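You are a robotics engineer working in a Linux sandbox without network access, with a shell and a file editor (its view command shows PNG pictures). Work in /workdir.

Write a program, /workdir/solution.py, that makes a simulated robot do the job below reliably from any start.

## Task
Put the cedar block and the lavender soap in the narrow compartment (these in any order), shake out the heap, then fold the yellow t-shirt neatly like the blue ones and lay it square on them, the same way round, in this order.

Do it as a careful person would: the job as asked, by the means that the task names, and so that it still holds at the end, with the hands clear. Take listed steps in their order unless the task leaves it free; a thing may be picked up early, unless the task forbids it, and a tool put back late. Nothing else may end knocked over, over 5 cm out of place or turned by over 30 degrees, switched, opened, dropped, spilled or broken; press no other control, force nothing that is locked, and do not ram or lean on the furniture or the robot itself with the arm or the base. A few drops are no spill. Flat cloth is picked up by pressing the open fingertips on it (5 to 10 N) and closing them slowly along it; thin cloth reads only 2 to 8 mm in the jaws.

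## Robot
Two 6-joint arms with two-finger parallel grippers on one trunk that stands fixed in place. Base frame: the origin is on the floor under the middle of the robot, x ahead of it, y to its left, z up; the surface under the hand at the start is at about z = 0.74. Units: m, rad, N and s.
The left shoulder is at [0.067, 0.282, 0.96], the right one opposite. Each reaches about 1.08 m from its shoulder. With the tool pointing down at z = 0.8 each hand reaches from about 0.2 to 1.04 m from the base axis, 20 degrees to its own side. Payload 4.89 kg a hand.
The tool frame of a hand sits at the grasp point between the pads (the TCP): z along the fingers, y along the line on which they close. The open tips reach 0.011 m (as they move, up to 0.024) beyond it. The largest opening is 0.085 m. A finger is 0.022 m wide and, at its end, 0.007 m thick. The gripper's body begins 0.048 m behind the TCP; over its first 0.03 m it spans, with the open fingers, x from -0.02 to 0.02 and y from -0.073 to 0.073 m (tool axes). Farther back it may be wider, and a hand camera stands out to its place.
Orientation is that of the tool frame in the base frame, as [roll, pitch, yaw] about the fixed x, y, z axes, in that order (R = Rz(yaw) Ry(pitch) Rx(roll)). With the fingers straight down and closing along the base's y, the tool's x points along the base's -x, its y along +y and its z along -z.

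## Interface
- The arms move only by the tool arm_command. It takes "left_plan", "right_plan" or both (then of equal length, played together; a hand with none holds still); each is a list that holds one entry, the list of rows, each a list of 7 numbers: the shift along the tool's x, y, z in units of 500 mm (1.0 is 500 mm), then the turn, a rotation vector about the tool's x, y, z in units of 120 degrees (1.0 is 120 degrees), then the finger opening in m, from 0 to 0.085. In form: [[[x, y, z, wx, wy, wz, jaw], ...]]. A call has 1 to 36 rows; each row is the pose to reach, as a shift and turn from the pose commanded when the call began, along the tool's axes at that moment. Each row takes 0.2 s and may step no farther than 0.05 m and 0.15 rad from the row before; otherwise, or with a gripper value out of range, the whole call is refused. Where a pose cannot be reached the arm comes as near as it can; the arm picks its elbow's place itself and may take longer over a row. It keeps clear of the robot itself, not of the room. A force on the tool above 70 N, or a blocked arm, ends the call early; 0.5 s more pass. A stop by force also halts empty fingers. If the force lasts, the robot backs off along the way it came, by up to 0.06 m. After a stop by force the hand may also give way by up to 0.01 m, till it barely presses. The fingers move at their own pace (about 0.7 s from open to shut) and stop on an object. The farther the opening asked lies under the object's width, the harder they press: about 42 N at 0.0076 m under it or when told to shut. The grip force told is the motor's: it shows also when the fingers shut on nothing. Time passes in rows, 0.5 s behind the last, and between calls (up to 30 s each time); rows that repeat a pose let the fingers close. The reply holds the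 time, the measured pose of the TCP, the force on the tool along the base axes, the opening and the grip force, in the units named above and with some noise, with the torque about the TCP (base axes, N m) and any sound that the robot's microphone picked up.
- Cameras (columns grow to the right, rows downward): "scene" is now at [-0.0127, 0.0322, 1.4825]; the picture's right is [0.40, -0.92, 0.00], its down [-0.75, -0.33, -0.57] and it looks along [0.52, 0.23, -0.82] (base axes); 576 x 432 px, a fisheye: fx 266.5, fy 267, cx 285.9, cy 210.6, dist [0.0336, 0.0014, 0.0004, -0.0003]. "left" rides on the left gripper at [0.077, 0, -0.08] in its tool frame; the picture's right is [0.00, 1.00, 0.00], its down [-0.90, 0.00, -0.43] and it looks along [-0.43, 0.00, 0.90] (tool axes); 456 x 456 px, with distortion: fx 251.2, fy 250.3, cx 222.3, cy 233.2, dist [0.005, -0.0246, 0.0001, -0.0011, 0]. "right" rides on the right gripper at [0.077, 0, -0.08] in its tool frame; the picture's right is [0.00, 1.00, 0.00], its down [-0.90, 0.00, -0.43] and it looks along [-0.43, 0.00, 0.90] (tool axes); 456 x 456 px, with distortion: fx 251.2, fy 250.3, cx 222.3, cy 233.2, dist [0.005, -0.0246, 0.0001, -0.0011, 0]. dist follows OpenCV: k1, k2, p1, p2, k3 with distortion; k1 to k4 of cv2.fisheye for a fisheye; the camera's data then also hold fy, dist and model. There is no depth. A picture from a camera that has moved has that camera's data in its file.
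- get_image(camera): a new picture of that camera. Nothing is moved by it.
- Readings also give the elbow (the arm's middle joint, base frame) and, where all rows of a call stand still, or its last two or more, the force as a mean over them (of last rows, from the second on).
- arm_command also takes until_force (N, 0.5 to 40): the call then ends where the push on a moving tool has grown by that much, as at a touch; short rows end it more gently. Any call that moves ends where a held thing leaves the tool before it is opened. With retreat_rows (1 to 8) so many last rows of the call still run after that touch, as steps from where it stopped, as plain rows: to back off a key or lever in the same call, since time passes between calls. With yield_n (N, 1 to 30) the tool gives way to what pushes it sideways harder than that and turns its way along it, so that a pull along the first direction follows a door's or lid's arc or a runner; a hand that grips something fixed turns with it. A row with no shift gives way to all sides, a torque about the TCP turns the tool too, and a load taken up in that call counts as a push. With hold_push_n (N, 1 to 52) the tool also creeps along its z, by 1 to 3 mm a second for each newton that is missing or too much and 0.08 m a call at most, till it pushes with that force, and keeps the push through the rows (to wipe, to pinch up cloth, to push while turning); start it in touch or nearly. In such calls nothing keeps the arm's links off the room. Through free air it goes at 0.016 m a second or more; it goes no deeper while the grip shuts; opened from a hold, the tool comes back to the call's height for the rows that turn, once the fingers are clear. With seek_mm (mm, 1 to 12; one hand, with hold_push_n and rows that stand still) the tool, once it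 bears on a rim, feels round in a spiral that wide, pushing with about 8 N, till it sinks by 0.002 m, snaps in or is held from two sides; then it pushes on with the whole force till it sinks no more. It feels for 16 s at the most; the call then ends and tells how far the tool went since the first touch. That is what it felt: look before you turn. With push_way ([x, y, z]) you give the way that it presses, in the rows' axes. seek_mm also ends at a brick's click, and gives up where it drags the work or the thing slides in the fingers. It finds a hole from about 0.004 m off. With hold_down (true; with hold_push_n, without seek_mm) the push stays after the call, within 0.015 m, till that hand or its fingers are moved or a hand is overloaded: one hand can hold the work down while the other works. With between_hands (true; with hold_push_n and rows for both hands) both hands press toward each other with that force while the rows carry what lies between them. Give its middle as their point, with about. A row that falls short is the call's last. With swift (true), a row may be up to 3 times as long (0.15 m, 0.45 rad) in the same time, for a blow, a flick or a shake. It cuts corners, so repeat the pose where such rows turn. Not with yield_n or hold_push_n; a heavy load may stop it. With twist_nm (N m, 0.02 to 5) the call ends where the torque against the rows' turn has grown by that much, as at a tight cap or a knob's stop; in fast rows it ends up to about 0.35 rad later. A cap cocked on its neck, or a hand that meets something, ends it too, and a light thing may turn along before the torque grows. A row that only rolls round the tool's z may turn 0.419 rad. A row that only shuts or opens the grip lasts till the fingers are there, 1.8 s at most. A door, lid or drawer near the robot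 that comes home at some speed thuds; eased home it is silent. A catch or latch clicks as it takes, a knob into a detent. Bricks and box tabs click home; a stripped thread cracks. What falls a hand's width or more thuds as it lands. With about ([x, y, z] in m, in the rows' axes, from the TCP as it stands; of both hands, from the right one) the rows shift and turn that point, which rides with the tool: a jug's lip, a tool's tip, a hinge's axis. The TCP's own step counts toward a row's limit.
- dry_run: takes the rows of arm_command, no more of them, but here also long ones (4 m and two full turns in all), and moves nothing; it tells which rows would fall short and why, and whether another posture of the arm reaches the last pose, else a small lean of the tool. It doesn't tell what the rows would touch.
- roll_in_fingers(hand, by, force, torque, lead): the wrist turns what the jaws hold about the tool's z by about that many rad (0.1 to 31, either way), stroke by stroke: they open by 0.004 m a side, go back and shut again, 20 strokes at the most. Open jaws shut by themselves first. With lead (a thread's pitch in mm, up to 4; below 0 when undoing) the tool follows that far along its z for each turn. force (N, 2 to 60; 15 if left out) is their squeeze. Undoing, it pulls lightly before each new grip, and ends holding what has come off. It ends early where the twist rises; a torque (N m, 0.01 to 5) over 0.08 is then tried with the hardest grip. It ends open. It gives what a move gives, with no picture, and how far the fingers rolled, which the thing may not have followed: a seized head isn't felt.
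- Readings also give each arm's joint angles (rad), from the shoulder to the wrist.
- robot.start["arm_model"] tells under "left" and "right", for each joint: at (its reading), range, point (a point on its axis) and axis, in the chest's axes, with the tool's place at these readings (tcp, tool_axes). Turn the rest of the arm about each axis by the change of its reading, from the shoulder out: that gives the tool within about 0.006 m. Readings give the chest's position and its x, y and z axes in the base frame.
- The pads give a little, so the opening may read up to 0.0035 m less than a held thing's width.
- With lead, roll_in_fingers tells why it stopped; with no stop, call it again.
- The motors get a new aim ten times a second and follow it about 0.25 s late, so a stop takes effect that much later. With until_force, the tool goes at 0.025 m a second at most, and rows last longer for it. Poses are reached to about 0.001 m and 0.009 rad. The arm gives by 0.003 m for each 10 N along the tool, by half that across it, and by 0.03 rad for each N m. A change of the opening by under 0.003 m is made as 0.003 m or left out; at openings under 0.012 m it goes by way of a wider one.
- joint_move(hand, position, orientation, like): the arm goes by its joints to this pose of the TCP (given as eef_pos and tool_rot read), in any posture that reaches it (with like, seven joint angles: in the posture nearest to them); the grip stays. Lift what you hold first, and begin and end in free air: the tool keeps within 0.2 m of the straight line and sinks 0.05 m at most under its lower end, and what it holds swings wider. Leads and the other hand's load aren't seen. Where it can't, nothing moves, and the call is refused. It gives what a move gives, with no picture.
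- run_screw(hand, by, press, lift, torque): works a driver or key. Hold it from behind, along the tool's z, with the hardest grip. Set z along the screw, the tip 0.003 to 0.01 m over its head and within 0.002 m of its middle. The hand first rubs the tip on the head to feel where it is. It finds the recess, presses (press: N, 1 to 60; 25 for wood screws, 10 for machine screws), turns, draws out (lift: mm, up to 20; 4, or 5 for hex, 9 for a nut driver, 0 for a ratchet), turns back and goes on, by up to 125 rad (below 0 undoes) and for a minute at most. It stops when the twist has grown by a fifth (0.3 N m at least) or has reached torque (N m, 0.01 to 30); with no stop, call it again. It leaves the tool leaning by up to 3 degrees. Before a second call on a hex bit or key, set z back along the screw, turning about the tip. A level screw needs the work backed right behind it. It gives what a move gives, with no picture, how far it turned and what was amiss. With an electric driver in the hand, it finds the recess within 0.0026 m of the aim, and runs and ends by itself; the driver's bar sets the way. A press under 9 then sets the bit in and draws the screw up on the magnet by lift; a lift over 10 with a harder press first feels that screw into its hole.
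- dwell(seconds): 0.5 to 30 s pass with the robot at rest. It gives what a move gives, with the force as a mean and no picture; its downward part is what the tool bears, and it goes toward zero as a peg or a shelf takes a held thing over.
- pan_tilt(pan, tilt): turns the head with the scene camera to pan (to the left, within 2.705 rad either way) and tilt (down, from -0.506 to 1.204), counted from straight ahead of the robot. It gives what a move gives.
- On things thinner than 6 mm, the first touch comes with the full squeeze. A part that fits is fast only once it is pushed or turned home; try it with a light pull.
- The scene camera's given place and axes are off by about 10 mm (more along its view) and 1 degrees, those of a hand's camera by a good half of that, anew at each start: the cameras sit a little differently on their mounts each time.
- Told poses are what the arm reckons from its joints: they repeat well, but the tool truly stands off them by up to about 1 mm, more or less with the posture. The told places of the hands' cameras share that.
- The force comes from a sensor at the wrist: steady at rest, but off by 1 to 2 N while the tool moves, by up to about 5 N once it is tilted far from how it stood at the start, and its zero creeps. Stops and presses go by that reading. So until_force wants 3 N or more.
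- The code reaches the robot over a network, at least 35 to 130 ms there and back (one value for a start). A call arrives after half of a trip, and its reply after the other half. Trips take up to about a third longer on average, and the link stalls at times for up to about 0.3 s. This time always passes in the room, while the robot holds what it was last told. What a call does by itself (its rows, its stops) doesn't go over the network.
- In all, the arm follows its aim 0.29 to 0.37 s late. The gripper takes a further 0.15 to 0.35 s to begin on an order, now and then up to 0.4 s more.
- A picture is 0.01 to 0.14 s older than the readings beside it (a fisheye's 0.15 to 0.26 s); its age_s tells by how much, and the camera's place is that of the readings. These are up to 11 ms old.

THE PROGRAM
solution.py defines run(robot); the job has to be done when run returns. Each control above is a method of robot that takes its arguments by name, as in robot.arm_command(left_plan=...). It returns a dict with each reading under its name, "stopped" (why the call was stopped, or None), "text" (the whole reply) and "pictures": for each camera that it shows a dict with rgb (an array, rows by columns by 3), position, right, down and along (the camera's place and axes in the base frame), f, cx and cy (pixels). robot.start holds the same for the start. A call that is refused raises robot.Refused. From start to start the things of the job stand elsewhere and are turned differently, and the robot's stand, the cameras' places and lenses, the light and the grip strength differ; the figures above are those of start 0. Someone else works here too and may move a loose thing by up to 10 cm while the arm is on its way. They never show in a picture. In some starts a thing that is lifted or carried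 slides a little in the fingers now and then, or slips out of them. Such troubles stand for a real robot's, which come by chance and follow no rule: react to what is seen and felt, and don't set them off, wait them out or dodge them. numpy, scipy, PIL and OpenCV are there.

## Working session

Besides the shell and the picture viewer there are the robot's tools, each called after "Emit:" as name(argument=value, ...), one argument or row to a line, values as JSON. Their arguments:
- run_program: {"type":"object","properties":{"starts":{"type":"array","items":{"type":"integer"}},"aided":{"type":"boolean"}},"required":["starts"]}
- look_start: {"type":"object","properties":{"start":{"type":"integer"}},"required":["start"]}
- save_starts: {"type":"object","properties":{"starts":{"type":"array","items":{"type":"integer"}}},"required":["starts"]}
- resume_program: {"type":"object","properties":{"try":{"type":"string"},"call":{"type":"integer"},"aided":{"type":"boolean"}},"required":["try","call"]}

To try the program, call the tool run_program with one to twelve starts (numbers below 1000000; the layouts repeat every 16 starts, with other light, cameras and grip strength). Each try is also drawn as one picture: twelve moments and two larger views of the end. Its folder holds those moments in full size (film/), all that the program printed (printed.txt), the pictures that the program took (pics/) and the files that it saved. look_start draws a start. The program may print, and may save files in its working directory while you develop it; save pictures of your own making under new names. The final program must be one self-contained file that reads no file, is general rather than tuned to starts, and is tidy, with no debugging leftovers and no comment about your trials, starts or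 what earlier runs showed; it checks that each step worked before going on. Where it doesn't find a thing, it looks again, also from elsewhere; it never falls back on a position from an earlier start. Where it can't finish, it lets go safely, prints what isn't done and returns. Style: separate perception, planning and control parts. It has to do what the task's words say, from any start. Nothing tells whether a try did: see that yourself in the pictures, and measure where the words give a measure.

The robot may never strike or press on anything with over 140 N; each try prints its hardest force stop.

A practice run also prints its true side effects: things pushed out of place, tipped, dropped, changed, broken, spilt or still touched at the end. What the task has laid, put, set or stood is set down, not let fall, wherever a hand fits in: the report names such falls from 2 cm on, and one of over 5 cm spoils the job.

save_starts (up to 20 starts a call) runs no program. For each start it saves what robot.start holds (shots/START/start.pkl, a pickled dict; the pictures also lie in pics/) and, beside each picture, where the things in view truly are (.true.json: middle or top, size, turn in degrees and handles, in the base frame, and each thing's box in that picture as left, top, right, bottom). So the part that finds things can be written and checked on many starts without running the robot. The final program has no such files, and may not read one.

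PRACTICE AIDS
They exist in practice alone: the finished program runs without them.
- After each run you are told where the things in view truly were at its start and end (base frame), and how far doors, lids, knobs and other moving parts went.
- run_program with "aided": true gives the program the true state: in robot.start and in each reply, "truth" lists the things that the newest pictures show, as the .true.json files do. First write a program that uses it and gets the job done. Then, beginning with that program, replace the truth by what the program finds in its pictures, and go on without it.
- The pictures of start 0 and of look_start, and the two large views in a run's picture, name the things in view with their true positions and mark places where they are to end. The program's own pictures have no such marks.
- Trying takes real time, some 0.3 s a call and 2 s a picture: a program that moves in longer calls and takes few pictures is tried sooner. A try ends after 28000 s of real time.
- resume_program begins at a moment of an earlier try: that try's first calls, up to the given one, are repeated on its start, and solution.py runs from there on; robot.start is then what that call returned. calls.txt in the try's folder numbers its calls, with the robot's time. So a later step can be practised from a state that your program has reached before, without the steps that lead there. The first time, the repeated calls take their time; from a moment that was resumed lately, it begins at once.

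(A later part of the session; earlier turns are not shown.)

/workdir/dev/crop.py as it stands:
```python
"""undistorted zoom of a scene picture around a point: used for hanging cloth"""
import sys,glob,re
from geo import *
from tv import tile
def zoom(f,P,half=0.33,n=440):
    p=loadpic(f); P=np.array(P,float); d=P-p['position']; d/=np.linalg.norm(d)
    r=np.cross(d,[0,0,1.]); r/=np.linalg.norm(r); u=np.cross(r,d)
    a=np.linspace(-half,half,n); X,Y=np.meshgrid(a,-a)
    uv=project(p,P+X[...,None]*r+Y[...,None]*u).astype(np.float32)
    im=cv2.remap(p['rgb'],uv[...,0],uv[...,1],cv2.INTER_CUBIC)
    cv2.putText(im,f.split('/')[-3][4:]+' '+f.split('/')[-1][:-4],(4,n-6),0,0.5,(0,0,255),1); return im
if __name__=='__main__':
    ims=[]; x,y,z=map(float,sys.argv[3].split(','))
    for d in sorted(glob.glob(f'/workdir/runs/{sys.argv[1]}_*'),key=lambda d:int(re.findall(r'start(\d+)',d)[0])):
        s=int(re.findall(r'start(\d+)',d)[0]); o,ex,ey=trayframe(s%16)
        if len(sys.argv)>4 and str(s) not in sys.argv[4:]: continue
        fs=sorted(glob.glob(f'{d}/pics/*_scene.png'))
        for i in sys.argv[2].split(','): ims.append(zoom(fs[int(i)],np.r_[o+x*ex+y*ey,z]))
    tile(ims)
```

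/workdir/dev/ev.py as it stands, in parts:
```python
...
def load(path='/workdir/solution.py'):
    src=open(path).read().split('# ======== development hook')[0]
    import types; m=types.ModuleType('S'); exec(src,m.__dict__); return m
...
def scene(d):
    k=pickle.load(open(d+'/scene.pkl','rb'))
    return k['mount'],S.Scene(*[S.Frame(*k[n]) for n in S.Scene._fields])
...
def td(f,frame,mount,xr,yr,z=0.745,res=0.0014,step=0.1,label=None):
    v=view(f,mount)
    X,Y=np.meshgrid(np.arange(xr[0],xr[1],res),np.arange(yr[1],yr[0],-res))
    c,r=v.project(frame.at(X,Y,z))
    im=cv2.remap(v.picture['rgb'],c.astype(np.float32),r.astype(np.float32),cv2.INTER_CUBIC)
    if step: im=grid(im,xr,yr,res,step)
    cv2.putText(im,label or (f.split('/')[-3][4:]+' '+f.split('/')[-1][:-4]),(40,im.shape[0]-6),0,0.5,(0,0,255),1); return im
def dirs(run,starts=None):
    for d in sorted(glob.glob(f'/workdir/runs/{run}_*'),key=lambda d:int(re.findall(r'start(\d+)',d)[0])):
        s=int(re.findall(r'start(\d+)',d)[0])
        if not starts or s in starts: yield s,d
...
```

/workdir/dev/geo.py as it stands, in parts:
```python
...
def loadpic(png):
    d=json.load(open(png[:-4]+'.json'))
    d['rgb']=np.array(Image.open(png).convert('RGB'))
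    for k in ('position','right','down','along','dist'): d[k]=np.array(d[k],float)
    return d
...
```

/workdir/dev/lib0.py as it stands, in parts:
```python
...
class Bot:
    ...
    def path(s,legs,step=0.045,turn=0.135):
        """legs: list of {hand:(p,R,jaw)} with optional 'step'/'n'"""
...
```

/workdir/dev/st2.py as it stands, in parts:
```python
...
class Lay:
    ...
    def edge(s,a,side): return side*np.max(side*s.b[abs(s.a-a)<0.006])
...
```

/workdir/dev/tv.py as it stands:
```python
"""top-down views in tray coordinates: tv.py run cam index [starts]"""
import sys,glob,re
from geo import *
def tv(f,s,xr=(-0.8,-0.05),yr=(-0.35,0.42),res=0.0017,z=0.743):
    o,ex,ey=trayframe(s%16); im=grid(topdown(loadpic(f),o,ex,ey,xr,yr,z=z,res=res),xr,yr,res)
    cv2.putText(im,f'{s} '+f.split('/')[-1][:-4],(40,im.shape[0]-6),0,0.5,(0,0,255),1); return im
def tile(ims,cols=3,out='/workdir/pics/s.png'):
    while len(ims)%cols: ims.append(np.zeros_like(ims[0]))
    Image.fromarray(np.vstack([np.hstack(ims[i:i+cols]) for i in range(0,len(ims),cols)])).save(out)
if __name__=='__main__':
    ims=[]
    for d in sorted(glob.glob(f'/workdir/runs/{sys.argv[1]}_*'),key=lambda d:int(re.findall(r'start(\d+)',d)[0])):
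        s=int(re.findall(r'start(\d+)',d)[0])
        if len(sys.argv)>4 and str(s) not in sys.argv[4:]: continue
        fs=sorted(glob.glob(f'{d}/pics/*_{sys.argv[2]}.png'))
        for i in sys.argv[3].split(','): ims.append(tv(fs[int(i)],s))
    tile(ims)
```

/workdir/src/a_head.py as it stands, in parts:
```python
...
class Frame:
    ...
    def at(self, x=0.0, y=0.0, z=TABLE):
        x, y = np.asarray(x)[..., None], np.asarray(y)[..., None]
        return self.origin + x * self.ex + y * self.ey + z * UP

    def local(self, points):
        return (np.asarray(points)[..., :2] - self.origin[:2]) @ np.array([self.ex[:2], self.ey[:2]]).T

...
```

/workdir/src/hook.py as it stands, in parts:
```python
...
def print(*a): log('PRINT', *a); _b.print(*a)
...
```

```bash
cd /workdir/dev; cat > fin.py <<'E'
"""fin.py RUN [starts]: last strip view and the final packet, per start"""
from ev import *
ims=[]
for s,d in dirs(sys.argv[1],[int(a) for a in sys.argv[2:]]):
    m,sc=scene(d); fs=sorted(glob.glob(d+'/pics/*_left.png'))
    ps=[loadpic(f) for f in fs]
    hi=[(f,p) for f,p in zip(fs,ps) if p['along'][2]<-0.9 and p['position'][2]>1.09]
    strip=[f for f,p in hi if sc.edge.local(p['position'])[0]<-0.25][-1]
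    a=td(strip,sc.edge,m,(-0.66,-0.14),(-0.02,0.26),res=0.00114,step=0)
    b=td(fs[-1],sc.pile,m,(-0.16,0.16),(-0.16,0.16),z=0.8,res=0.0007,step=0)
    x,y=sc.pile.size/2; cv2.rectangle(b,(int((0.16-x)/0.0007),int((0.16-y)/0.0007)),(int((0.16+x)/0.0007),int((0.16+y)/0.0007)),(255,0,0),1)
    ims.append(np.vstack([a[:,:456],b[:,:456]]))
tile(ims,4 if len(ims)>6 else 3)
E
python fin.py 014 48 49 50 52 53 55 63 51
```

```text
(no output)
```

View /workdir/pics/s.png

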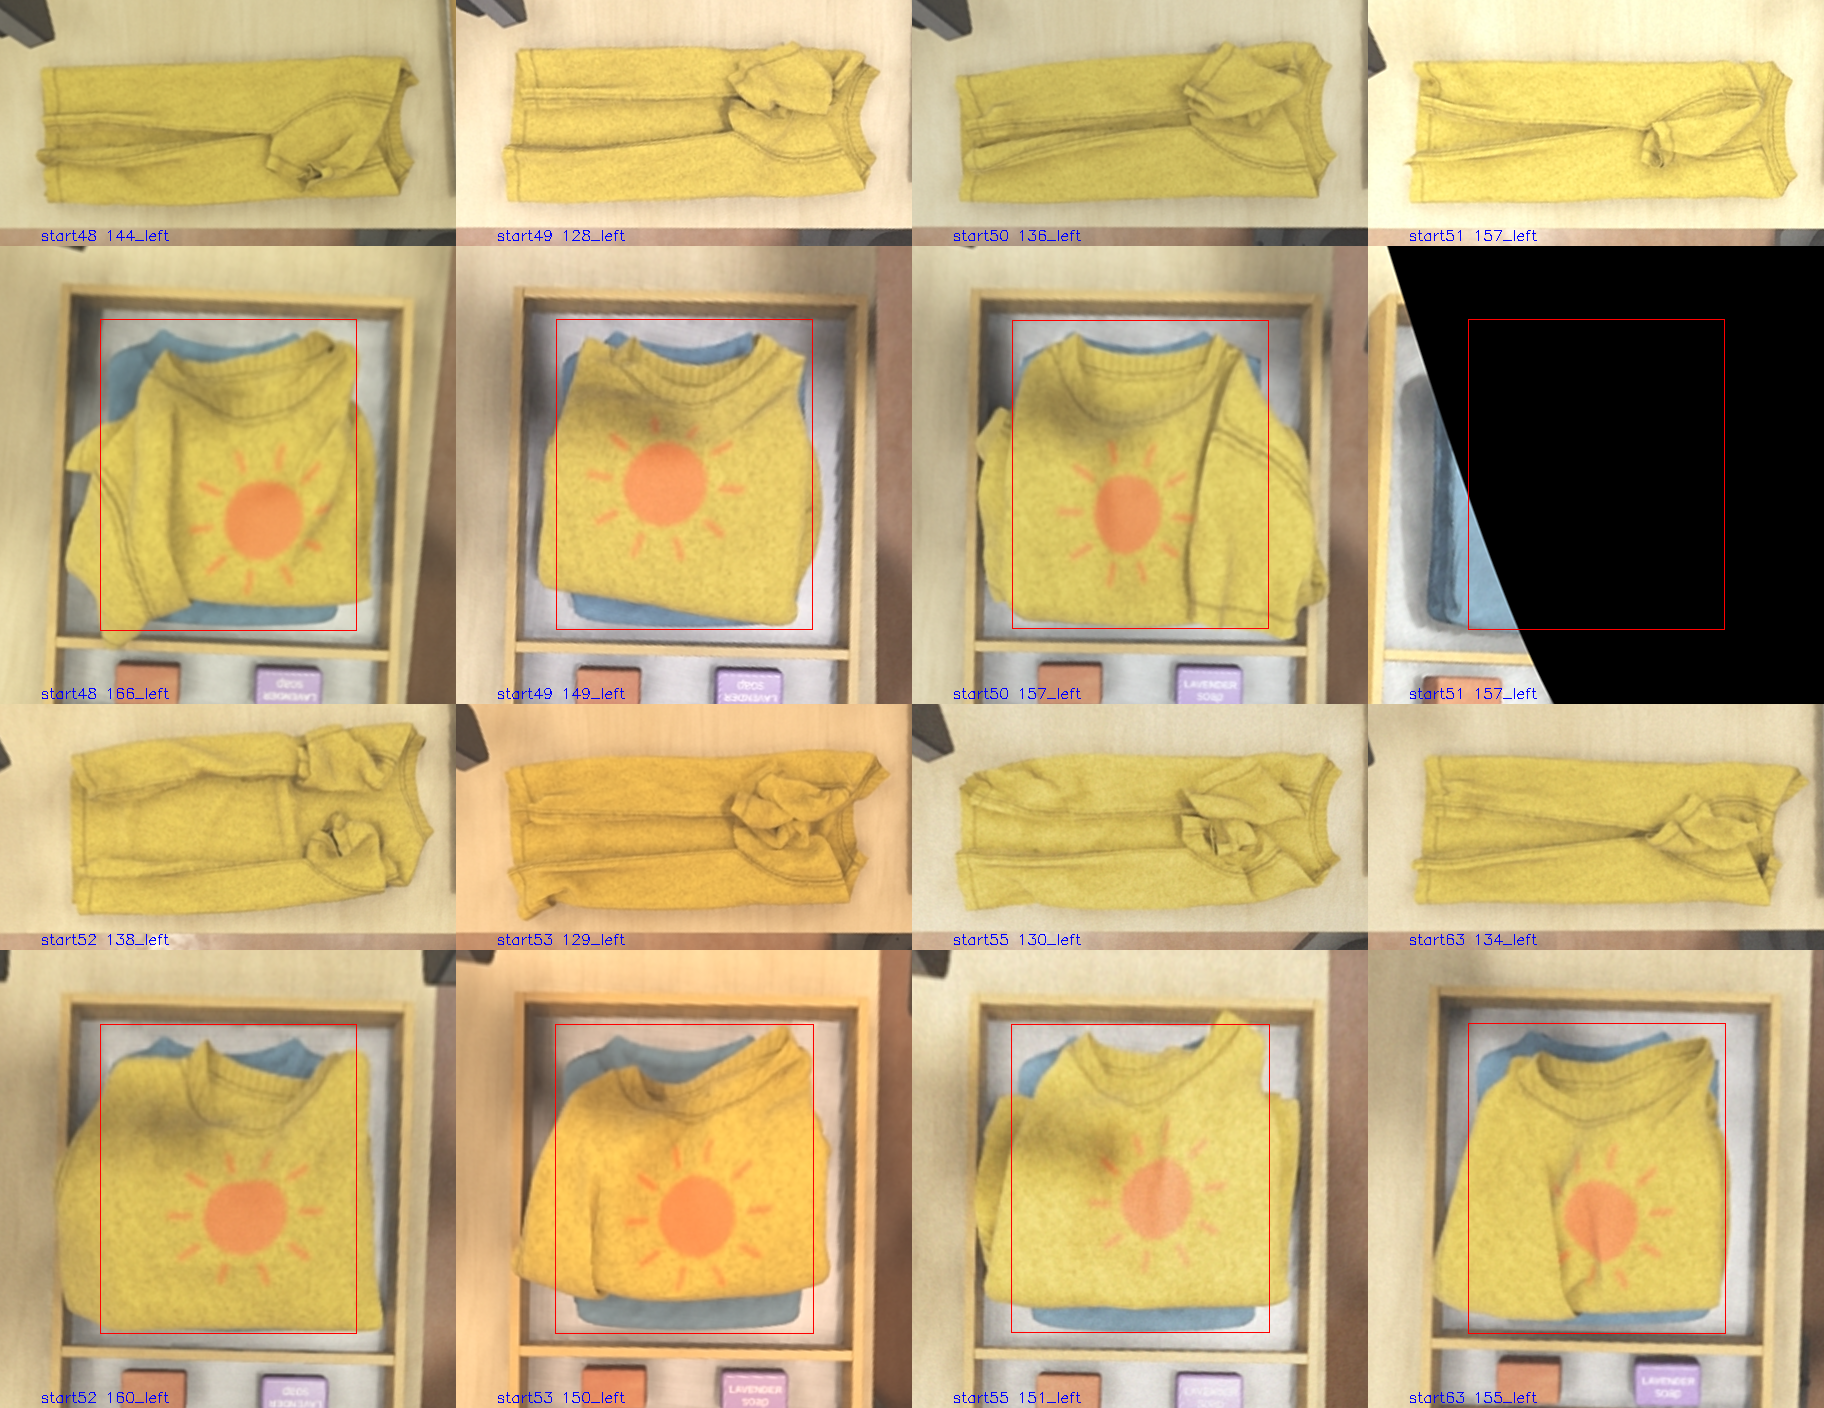

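```bash
cd /workdir; for s in 48 49 50 51 52 53 55 59 63; do echo $s $(grep -E "lay_strip n=1 \{'hold" runs/014_start$s/log.txt | grep -oE "gap [0-9.]+" | tr '\n' ' ') '|' $(grep -E "lay_strip n=(2|3)[0-9] " runs/014_start$s/log.txt | grep -oE "gap [0-9.]+" | tr '\n' ' '); done; cd dev; cat > /tmp/b.py <<'E'
import sys; sys.path.insert(0,'/workdir/dev')
from ev import *
from crop import zoom
ims=[]
for s,d in dirs('014',[49,55,50,53]):
    m,sc=scene(d); fs=sorted(glob.glob(d+'/pics/*_scene.png'))
    for f in fs[-4:-1]: ims.append(zoom(f,sc.pile.at(0,0,0.95),0.27,400))
tile(ims)
E
python /tmp/b.py
```

```text
48 gap 0.0015 gap 0.0068 | gap 0.0015 gap 0.0033
49 gap 0.0032 gap 0.0032 | gap 0.0032 gap 0.0029
50 gap 0.0011 gap 0.0029 gap 0.0020 gap 0.0033 | gap 0.0020 gap 0.0029
51 gap 0.0000 gap 0.0016 gap 0.0000 gap 0.0016 gap 0.0000 gap 0.0000 gap 0.0000 gap 0.0000 |
52 gap 0.0025 gap 0.0019 | gap 0.0025 gap 0.0019
53 gap 0.0020 gap 0.0043 | gap 0.0020 gap 0.0040
55 gap 0.0023 gap 0.0036 | gap 0.0023 gap 0.0032
59 gap 0.0000 gap 0.0044 gap 0.0000 gap 0.0040 gap 0.0000 gap 0.0040 gap 0.0000 gap 0.0032 |
63 gap 0.0020 gap 0.0033 | gap 0.0024 gap 0.0033
```

View /workdir/pics/s.png

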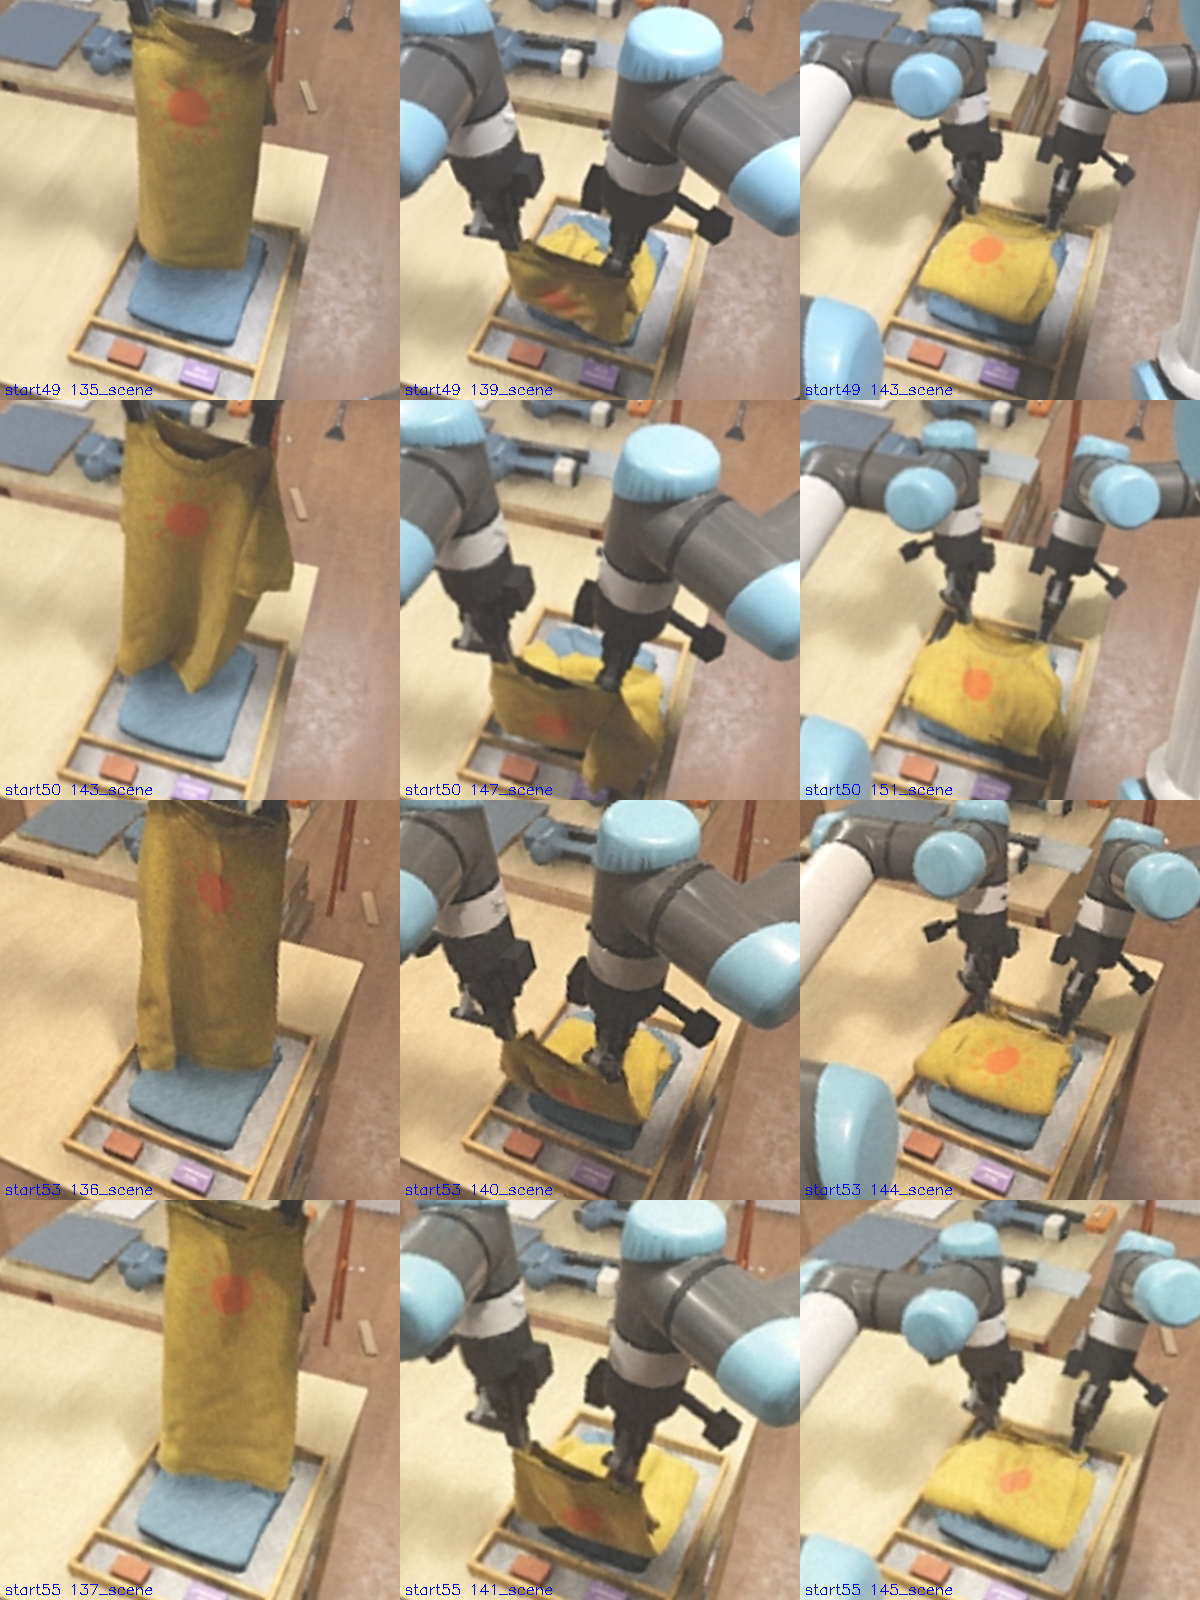

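```bash
cd /workdir; for s in 48 49 50 52 53 55 63; do echo $s $(grep TRUE runs/014_start$s/log.txt | grep stack | tail -1 | cut -c1-260); done; python - <<'E'
import json
for t in json.load(open('/workdir/shots/1/pics/000_scene.true.json'))['things']:
    if 'shirt' in t['name']: print(t)
E
for s in 54 56 61; do echo == $s; grep -A40 -m1 "shake_out_heap n=" runs/014_start$s/log.txt | grep -vE "TRUE shake_out_heap" | cut -c1-200 | sed -n '3,22p' | grep -E "PINCH|PRINT|TRUE|hold_push|swift|stopped|reach"; done
```

```text
48 TRUE stack [-0.112 0.01 0.78 ] [0.008 0.044 0.789] [ 0.061 -0.026 0.811] [-0.094 -0.061 0.76 ] [0.011 0.08 0.81 ] open 0.24 top 0.842 corners [-0.11 0.024] [-0.089 -0.127] [ 0.102 -0.084] [0.079 0.085]
49 TRUE stack [-0.058 0.064 0.788] [0.043 0.057 0.788] [ 0.07 -0.022 0.806] [ 0.013 -0.02 0.826] [0.011 0.081 0.788] open 0.23 top 0.839 corners [-0.101 -0.077] [ 0.074 -0.101] [0.081 0.081] [-0.07 0.096]
50 TRUE stack [-0.093 0.014 0.778] [0.03 0.054 0.788] [ 0.037 -0.091 0.814] [-0.098 -0.071 0.79 ] [0.003 0.089 0.788] open 0.3 top 0.836 corners [-0.079 0.08 ] [-0.104 -0.09 ] [ 0.142 -0.086] [0.068 0.091]
52 TRUE stack [-0.087 -0.005 0.759] [0.059 0.048 0.788] [ 0.067 -0.048 0.814] [-0.045 -0.043 0.818] [0.028 0.08 0.788] open 0.28 top 0.839 corners [-0.076 0.084] [-0.121 -0.094] [ 0.104 -0.102] [0.095 0.078]
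53 TRUE stack [-0.093 -0.039 0.781] [0.06 0.072 0.792] [ 0.045 -0.031 0.815] [-0.06 -0.044 0.811] [0.017 0.078 0.798] open 0.22 top 0.842 corners [-0.072 0.062] [-0.122 -0.066] [ 0.092 -0.072] [0.064 0.097]
55 TRUE stack [-0.096 0.019 0.755] [0.059 0.064 0.788] [0.081 0.008 0.8 ] [-0.069 -0.053 0.807] [0.014 0.091 0.788] open 0.27 top 0.832 corners [-0.102 0.061] [-0.106 -0.085] [ 0.105 -0.084] [0.083 0.092]
63 TRUE stack [-0.075 0.021 0.791] [0.031 0.071 0.788] [ 0.077 -0.029 0.802] [-0.067 -0.052 0.799] [0.016 0.08 0.82 ] open 0.23 top 0.844 corners [-0.062 0.08 ] [-0.122 -0.082] [ 0.084 -0.09 ] [0.078 0.078]
{'name': 'yellow t-shirt', 'centre': [0.725, -0.038, 0.772], 'corners': [[0.745, 0.082, 0.743], [0.69, 0.069, 0.744], [0.676, -0.156, 0.748], [0.764, -0.14, 0.742]], 'top_z': 0.851, 'own_corners': [[0.666, 0.014, 0.741], [0.723, -0.031, 0.741], [0.69, -0.143, 0.741], [0.74, 0.055, 0.741]], 'lies_open': 0.2, 'neck': [0.768, -0.114, 0.745], 'box': [304, 121, 365, 168]}
{'name': 'folded blue t-shirt', 'centre': [0.479, -0.252, 0.776], 'size': [0.189, 0.229, 0.021], 'yaw': -136.0, 'tilt': 0, 'foot_top_z': [0.766, 0.787], 'box': [356, 175, 427, 244]}
{'name': 'folded blue t-shirt', 'centre': [0.48, -0.262, 0.755], 'size': [0.189, 0.229, 0.021], 'yaw': -137.0, 'tilt': 0, 'foot_top_z': [0.743, 0.767], 'box': [356, 207, 427, 246]}
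== 54
   PINCH left [-0.447  0.28 ] twist 0.00 tilt 0.00 right [-0.244  0.335] twist 0.00 tilt 0.00
t=96.2 real=165 shake_out_heap n=5 {'hold_push_n': 7} l:[0.927 0.22  0.744] F[-0.  0.  5.] gap 0.0304 r:[0.824 0.038 0.74 ] F[-2. -2.  8.] gap 0.0360  
t=102.0 real=241 shake_out_heap n=1 {'hold_push_n': 7} l:[0.927 0.22  0.744] F[-1.  1.  6.] gap 0.0024 r:[0.824 0.038 0.742] F[ 1. -1.  7.] gap 0.0072  
t=106.7 real=309 shake_out_heap n=8 {'swift': True} l:[0.72  0.315 1.192] F[-0. -0. -1.] gap 0.0004 r:[ 0.72  -0.116  1.193] F[-0. -0. -1.] gap 0.0048 stopped in row 4 (left hand): the held thing left
PRINT Trying again: stopped in row 4 (left hand): the held thing left the tool; the commanded pose is now the measured one
   TRUE see_shirt [-0.373  0.285  0.748] [-0.346  0.233  0.777] [-0.373  0.084  0.757] [-0.369  0.203  0.741] [-0.429  0.097  0.741] open 0.17 top 0.849 corners [-0.459  0.21 ] [-0.417  0.053] [-0.296
   PINCH left [-0.418  0.072] twist 0.00 tilt 0.00 right [-0.37   0.267] twist -0.70 tilt 0.70
t=133.0 real=448 shake_out_heap n=5 {'hold_push_n': 7} l:[0.759 0.345 0.744] F[-1.  1.  6.] gap 0.0304 r:[0.864 0.19  0.747] F[-0. -1.  4.] gap 0.0376  
t=136.0 real=484 shake_out_heap n=1 {'hold_push_n': 7} l:[0.759 0.345 0.744] F[-1. -3.  8.] gap 0.0048 r:[0.864 0.191 0.747] F[-2. -1.  8.] gap 0.0032  
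== 56
   PINCH left [-0.348  0.233] twist -0.00 tilt 0.00 right [-0.166  0.34 ] twist 0.00 tilt 0.00
t=93.8 real=163 shake_out_heap n=5 {'hold_push_n': 7} l:[0.81  0.239 0.744] F[-1.  1.  7.] gap 0.0305 r:[0.758 0.033 0.741] F[-1. -0.  8.] gap 0.0361  
t=99.4 real=243 shake_out_heap n=1 {'hold_push_n': 7} l:[0.811 0.239 0.745] F[-1.  1.  7.] gap 0.0031 r:[0.758 0.034 0.743] F[0. 1. 7.] gap 0.0045  
t=105.1 real=326 shake_out_heap n=8 {'swift': True} l:[0.72  0.316 1.1  ] F[ 0. -0. -0.] gap 0.0025 r:[ 0.72  -0.115  1.1  ] F[-0.  1. -0.] gap 0.0039  
   TRUE see_shirt [-0.56   0.293  0.748] [-0.335  0.513  0.741] [-0.151  0.465  0.749] [-0.349  0.095  0.741] [-0.356  0.348  0.748] open 0.61 top 0.776 corners [-0.56   0.293] [-0.33   0.076] [-0.136
   PINCH left [-0.525  0.285] twist 0.00 tilt 0.05 right [-0.375  0.137] twist 0.20 tilt 0.60
t=124.9 real=425 shake_out_by_side n=20 {} l:[1.021 0.324 0.899] F[-0.  0. -1.] gap 0.0420 r:[0.69  0.278 0.902] F[ 0. -0. -1.] gap 0.0300  ['right hand out of reach, approached as far as the arm can:
PRINT Trying again: a hand did not get to its place
t=126.8 real=429 shake_out n=11 {} l:[0.951 0.302 0.899] F[-0.  0. -1.] gap 0.0420 r:[0.648 0.264 0.9  ] F[ 1. -0. -1.] gap 0.0300  ['right hand out of reach, approached as far as the arm can: row 2 (
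t=133.3 real=437  n=18 {'until_force': 6} l:[0.951 0.302 0.808] F[ 0.  0. -0.] gap 0.0420  ['left hand out of reach, approached as far as the arm can: row 1 (row 1: the arm would meet the other arm; s
PRINT Stopped: a move was refused (row 1 steps farther than a row can; nothing moved). Not done: shake out the heap; fold the t-shirt's sides; lay it folded and square on the pile
== 61
   PINCH left [-0.387  0.265] twist 0.10 tilt 0.30 right [-0.193  0.348] twist -0.00 tilt 0.00
t=103.5 real=177 shake_out_heap n=5 {'hold_push_n': 7} l:[0.942 0.103 0.747] F[ 0. -0.  4.] gap 0.0307 r:[ 0.864 -0.083  0.741] F[-1. -0.  7.] gap 0.0360  
t=105.0 real=195 shake_out_heap n=1 {'hold_push_n': 7} l:[0.941 0.103 0.747] F[0. 0. 6.] gap 0.0029 r:[ 0.864 -0.083  0.742] F[-0.  1.  7.] gap 0.0045  
t=110.9 real=272 shake_out_heap n=8 {'swift': True} l:[0.72  0.315 1.1  ] F[ 0. -4. -0.] gap 0.0024 r:[ 0.72  -0.115  1.1  ] F[ 0.  5. -0.] gap 0.0045  
   TRUE see_shirt [-0.51   0.17   0.742] [-0.413  0.462  0.742] [-0.18   0.445  0.753] [-0.299  0.086  0.751] [-0.355  0.314  0.746] open 0.58 top 0.772 corners [-0.51  0.17] [-0.271  0.071] [-0.169  
   PINCH left [-0.477  0.176] twist 0.00 tilt 0.00 right [-0.306  0.101] twist 0.00 tilt 0.05
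t=132.3 real=406 shake_out_by_side n=5 {'hold_push_n': 7} l:[0.942 0.239 0.741] F[ 1. -0.  7.] gap 0.0403 r:[0.769 0.172 0.743] F[-1.  0.  7.] gap 0.0304  
t=138.0 real=460 shake_out_by_side n=1 {'hold_push_n': 7} l:[0.942 0.239 0.742] F[ 0. -0.  7.] gap 0.0032 r:[0.77  0.172 0.744] F[1. 1. 7.] gap 0.0029  
t=144.2 real=519 shake_out_by_side n=8 {'swift': True} l:[0.855 0.374 1.206] F[ 0. -0.  0.] gap 0.0032 r:[0.651 0.167 1.155] F[0. 1. 0.] gap 0.0029  
   TRUE shake_out_by_side [-0.535  0.022  1.221] [-0.568  0.051  0.924] [-0.376  0.02   0.754] [-0.206  0.012  1.156] [-0.225  0.057  0.948] open 0.12 top 1.231 corners [-0.541  0.008] [-0.199 -0.008]
```

```bash
cd /workdir/dev; cat > st.py <<'E'
"""st.py RUN starts: every overhead view of the shirt after the heap's shake"""
from ev import *
ims=[]
for s,d in dirs(sys.argv[1],[int(a) for a in sys.argv[3:]]):
    m,sc=scene(d); fs=sorted(glob.glob(d+'/pics/*_left.png'))
    first=sorted(glob.glob(d+'/pics/*_scene.png'))[1]
    ps=[(f,loadpic(f)) for f in fs if f[-12:-9]>first[-13:-10]]
    hi=[f for f,p in ps if p['along'][2]<-0.8 and p['position'][2]>1.09 and sc.edge.local(p['position'])[0]<-0.2]
    for i in eval(sys.argv[2]):
        ims.append(td(hi[min(i,len(hi)-1)],sc.edge,m,(-0.74,-0.1),(-0.05,0.55),res=0.0019,step=0.1))
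tile(ims,4)
E
python st.py 014 '[0,1]' 54 56 61 59 52 55 53 51
```

```text
(no output)
```

View /workdir/pics/s.png

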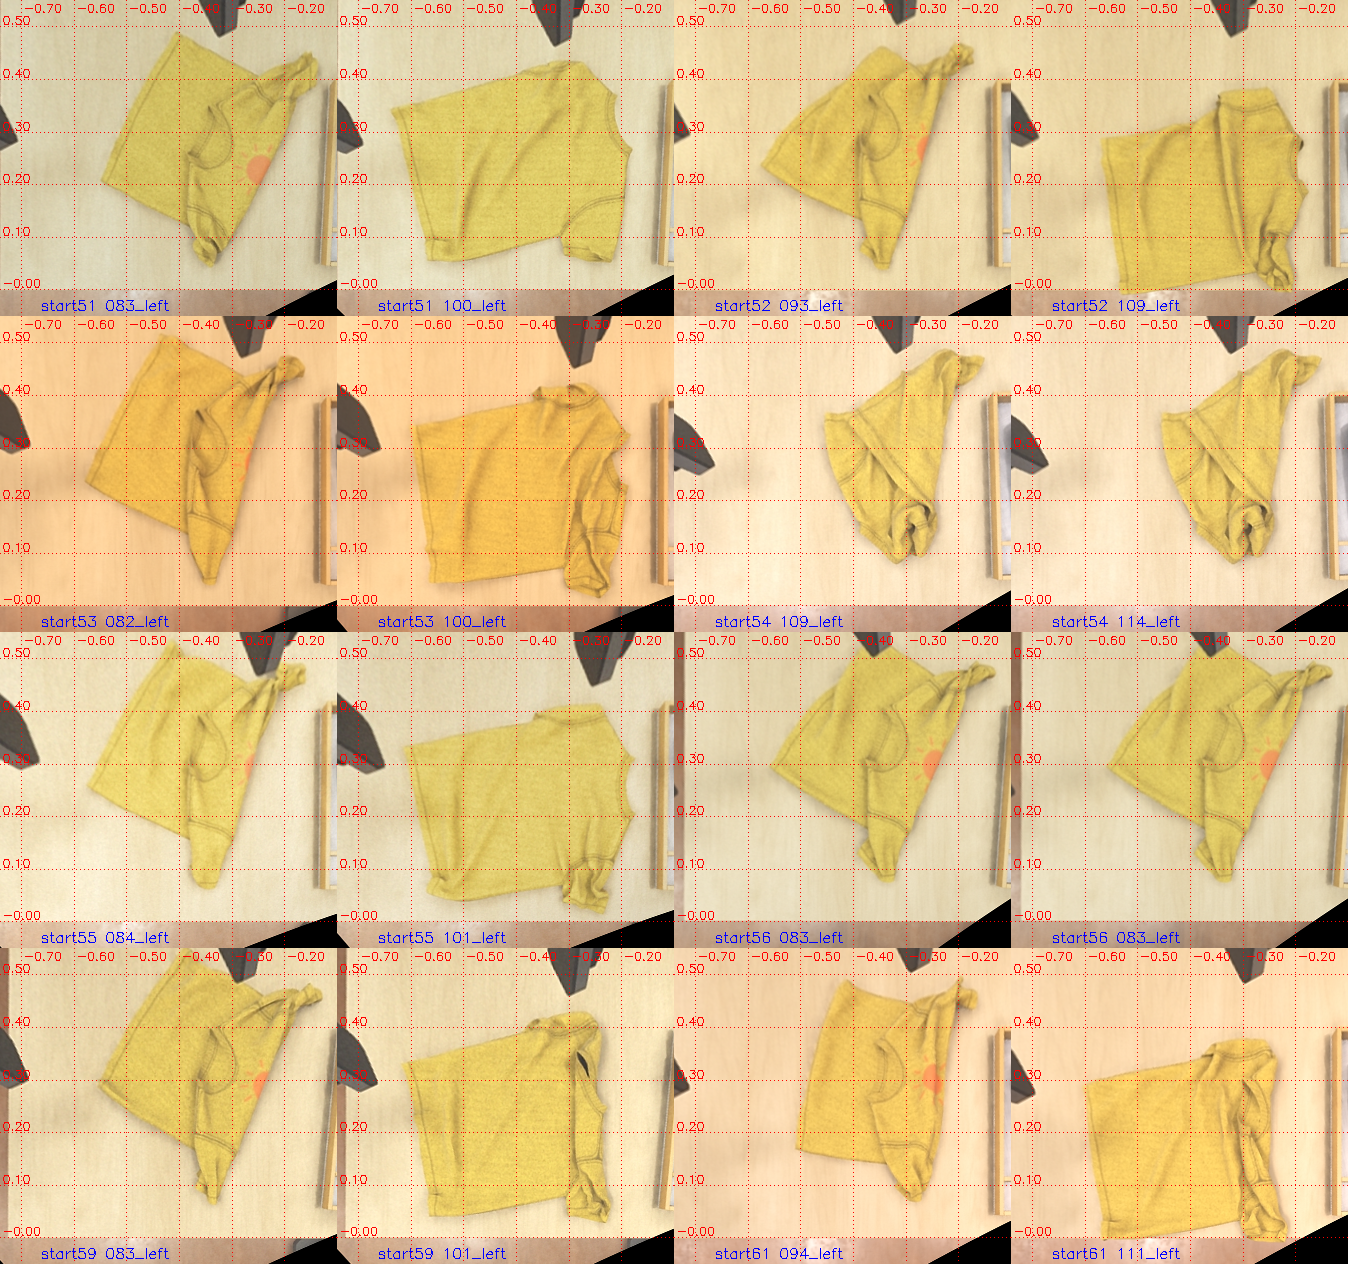

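```bash
cd /workdir; ls runs/014_start49/film; python - <<'E'
from PIL import Image
im=Image.open('runs/014_start49/film.png'); print(im.size)
w,h=im.size
im.crop((0,int(h*0.55),w,h)).save('pics/s.png')
E
```

```text
00_0s.png
01_18s.png
02_37s.png
03_62s.png
04_79s.png
05_99s.png
06_115s.png
07_132s.png
08_156s.png
09_199s.png
10_221s.png
11_235s.png
(1280, 1000)
```

View /workdir/pics/s.png

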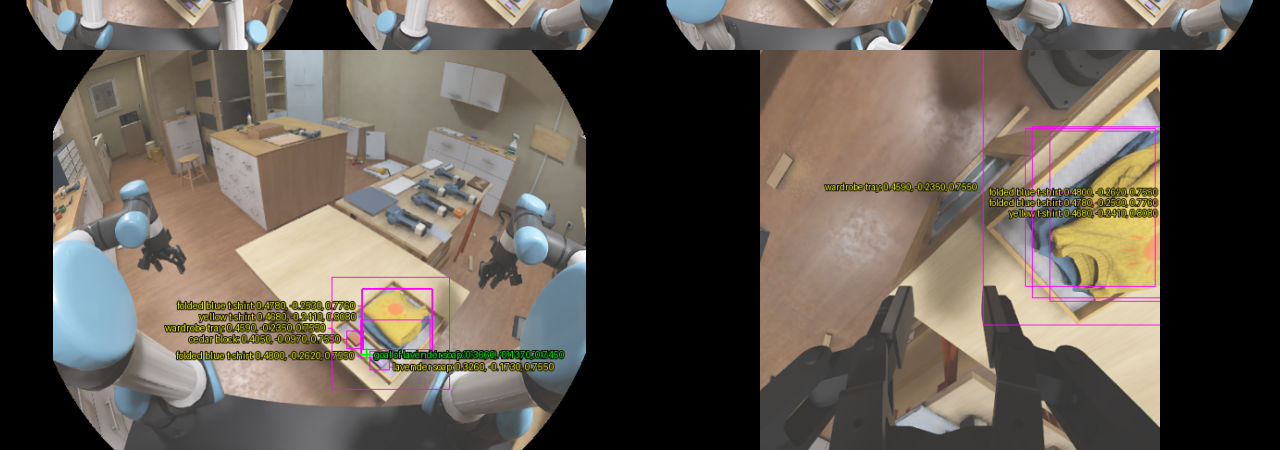

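```bash
cd /workdir/dev; cat > /tmp/b.py <<'E'
import sys; sys.path.insert(0,'/workdir/dev')
from ev import *
from crop import zoom
ims=[]
for s,d in dirs('014',[49,55]):
    m,sc=scene(d); fs=sorted(glob.glob(d+'/pics/*_scene.png'))
    ims.append(zoom(fs[-1],sc.pile.at(0,0,0.8),0.17,456))
    ims.append(loadpic(sorted(glob.glob(d+'/pics/*_left.png'))[-2])['rgb'])
    ims.append(loadpic(sorted(glob.glob(d+'/pics/*_right.png'))[-1])['rgb'])
tile(ims)
E
python /tmp/b.py; which gcc g++ cc clang; python -c "import numba" ; pip list 2>/dev/null | head -40
```

```text
which: no gcc in (/usr/local/sbin:/usr/local/bin:/usr/sbin:/usr/bin:/sbin:/bin)
which: no g++ in (/usr/local/sbin:/usr/local/bin:/usr/sbin:/usr/bin:/sbin:/bin)
which: no cc in (/usr/local/sbin:/usr/local/bin:/usr/sbin:/usr/bin:/sbin:/bin)
which: no clang in (/usr/local/sbin:/usr/local/bin:/usr/sbin:/usr/bin:/sbin:/bin)
Traceback (most recent call last):
  File "<string>", line 1, in <module>
    import numba
ModuleNotFoundError: No module named 'numba'
```

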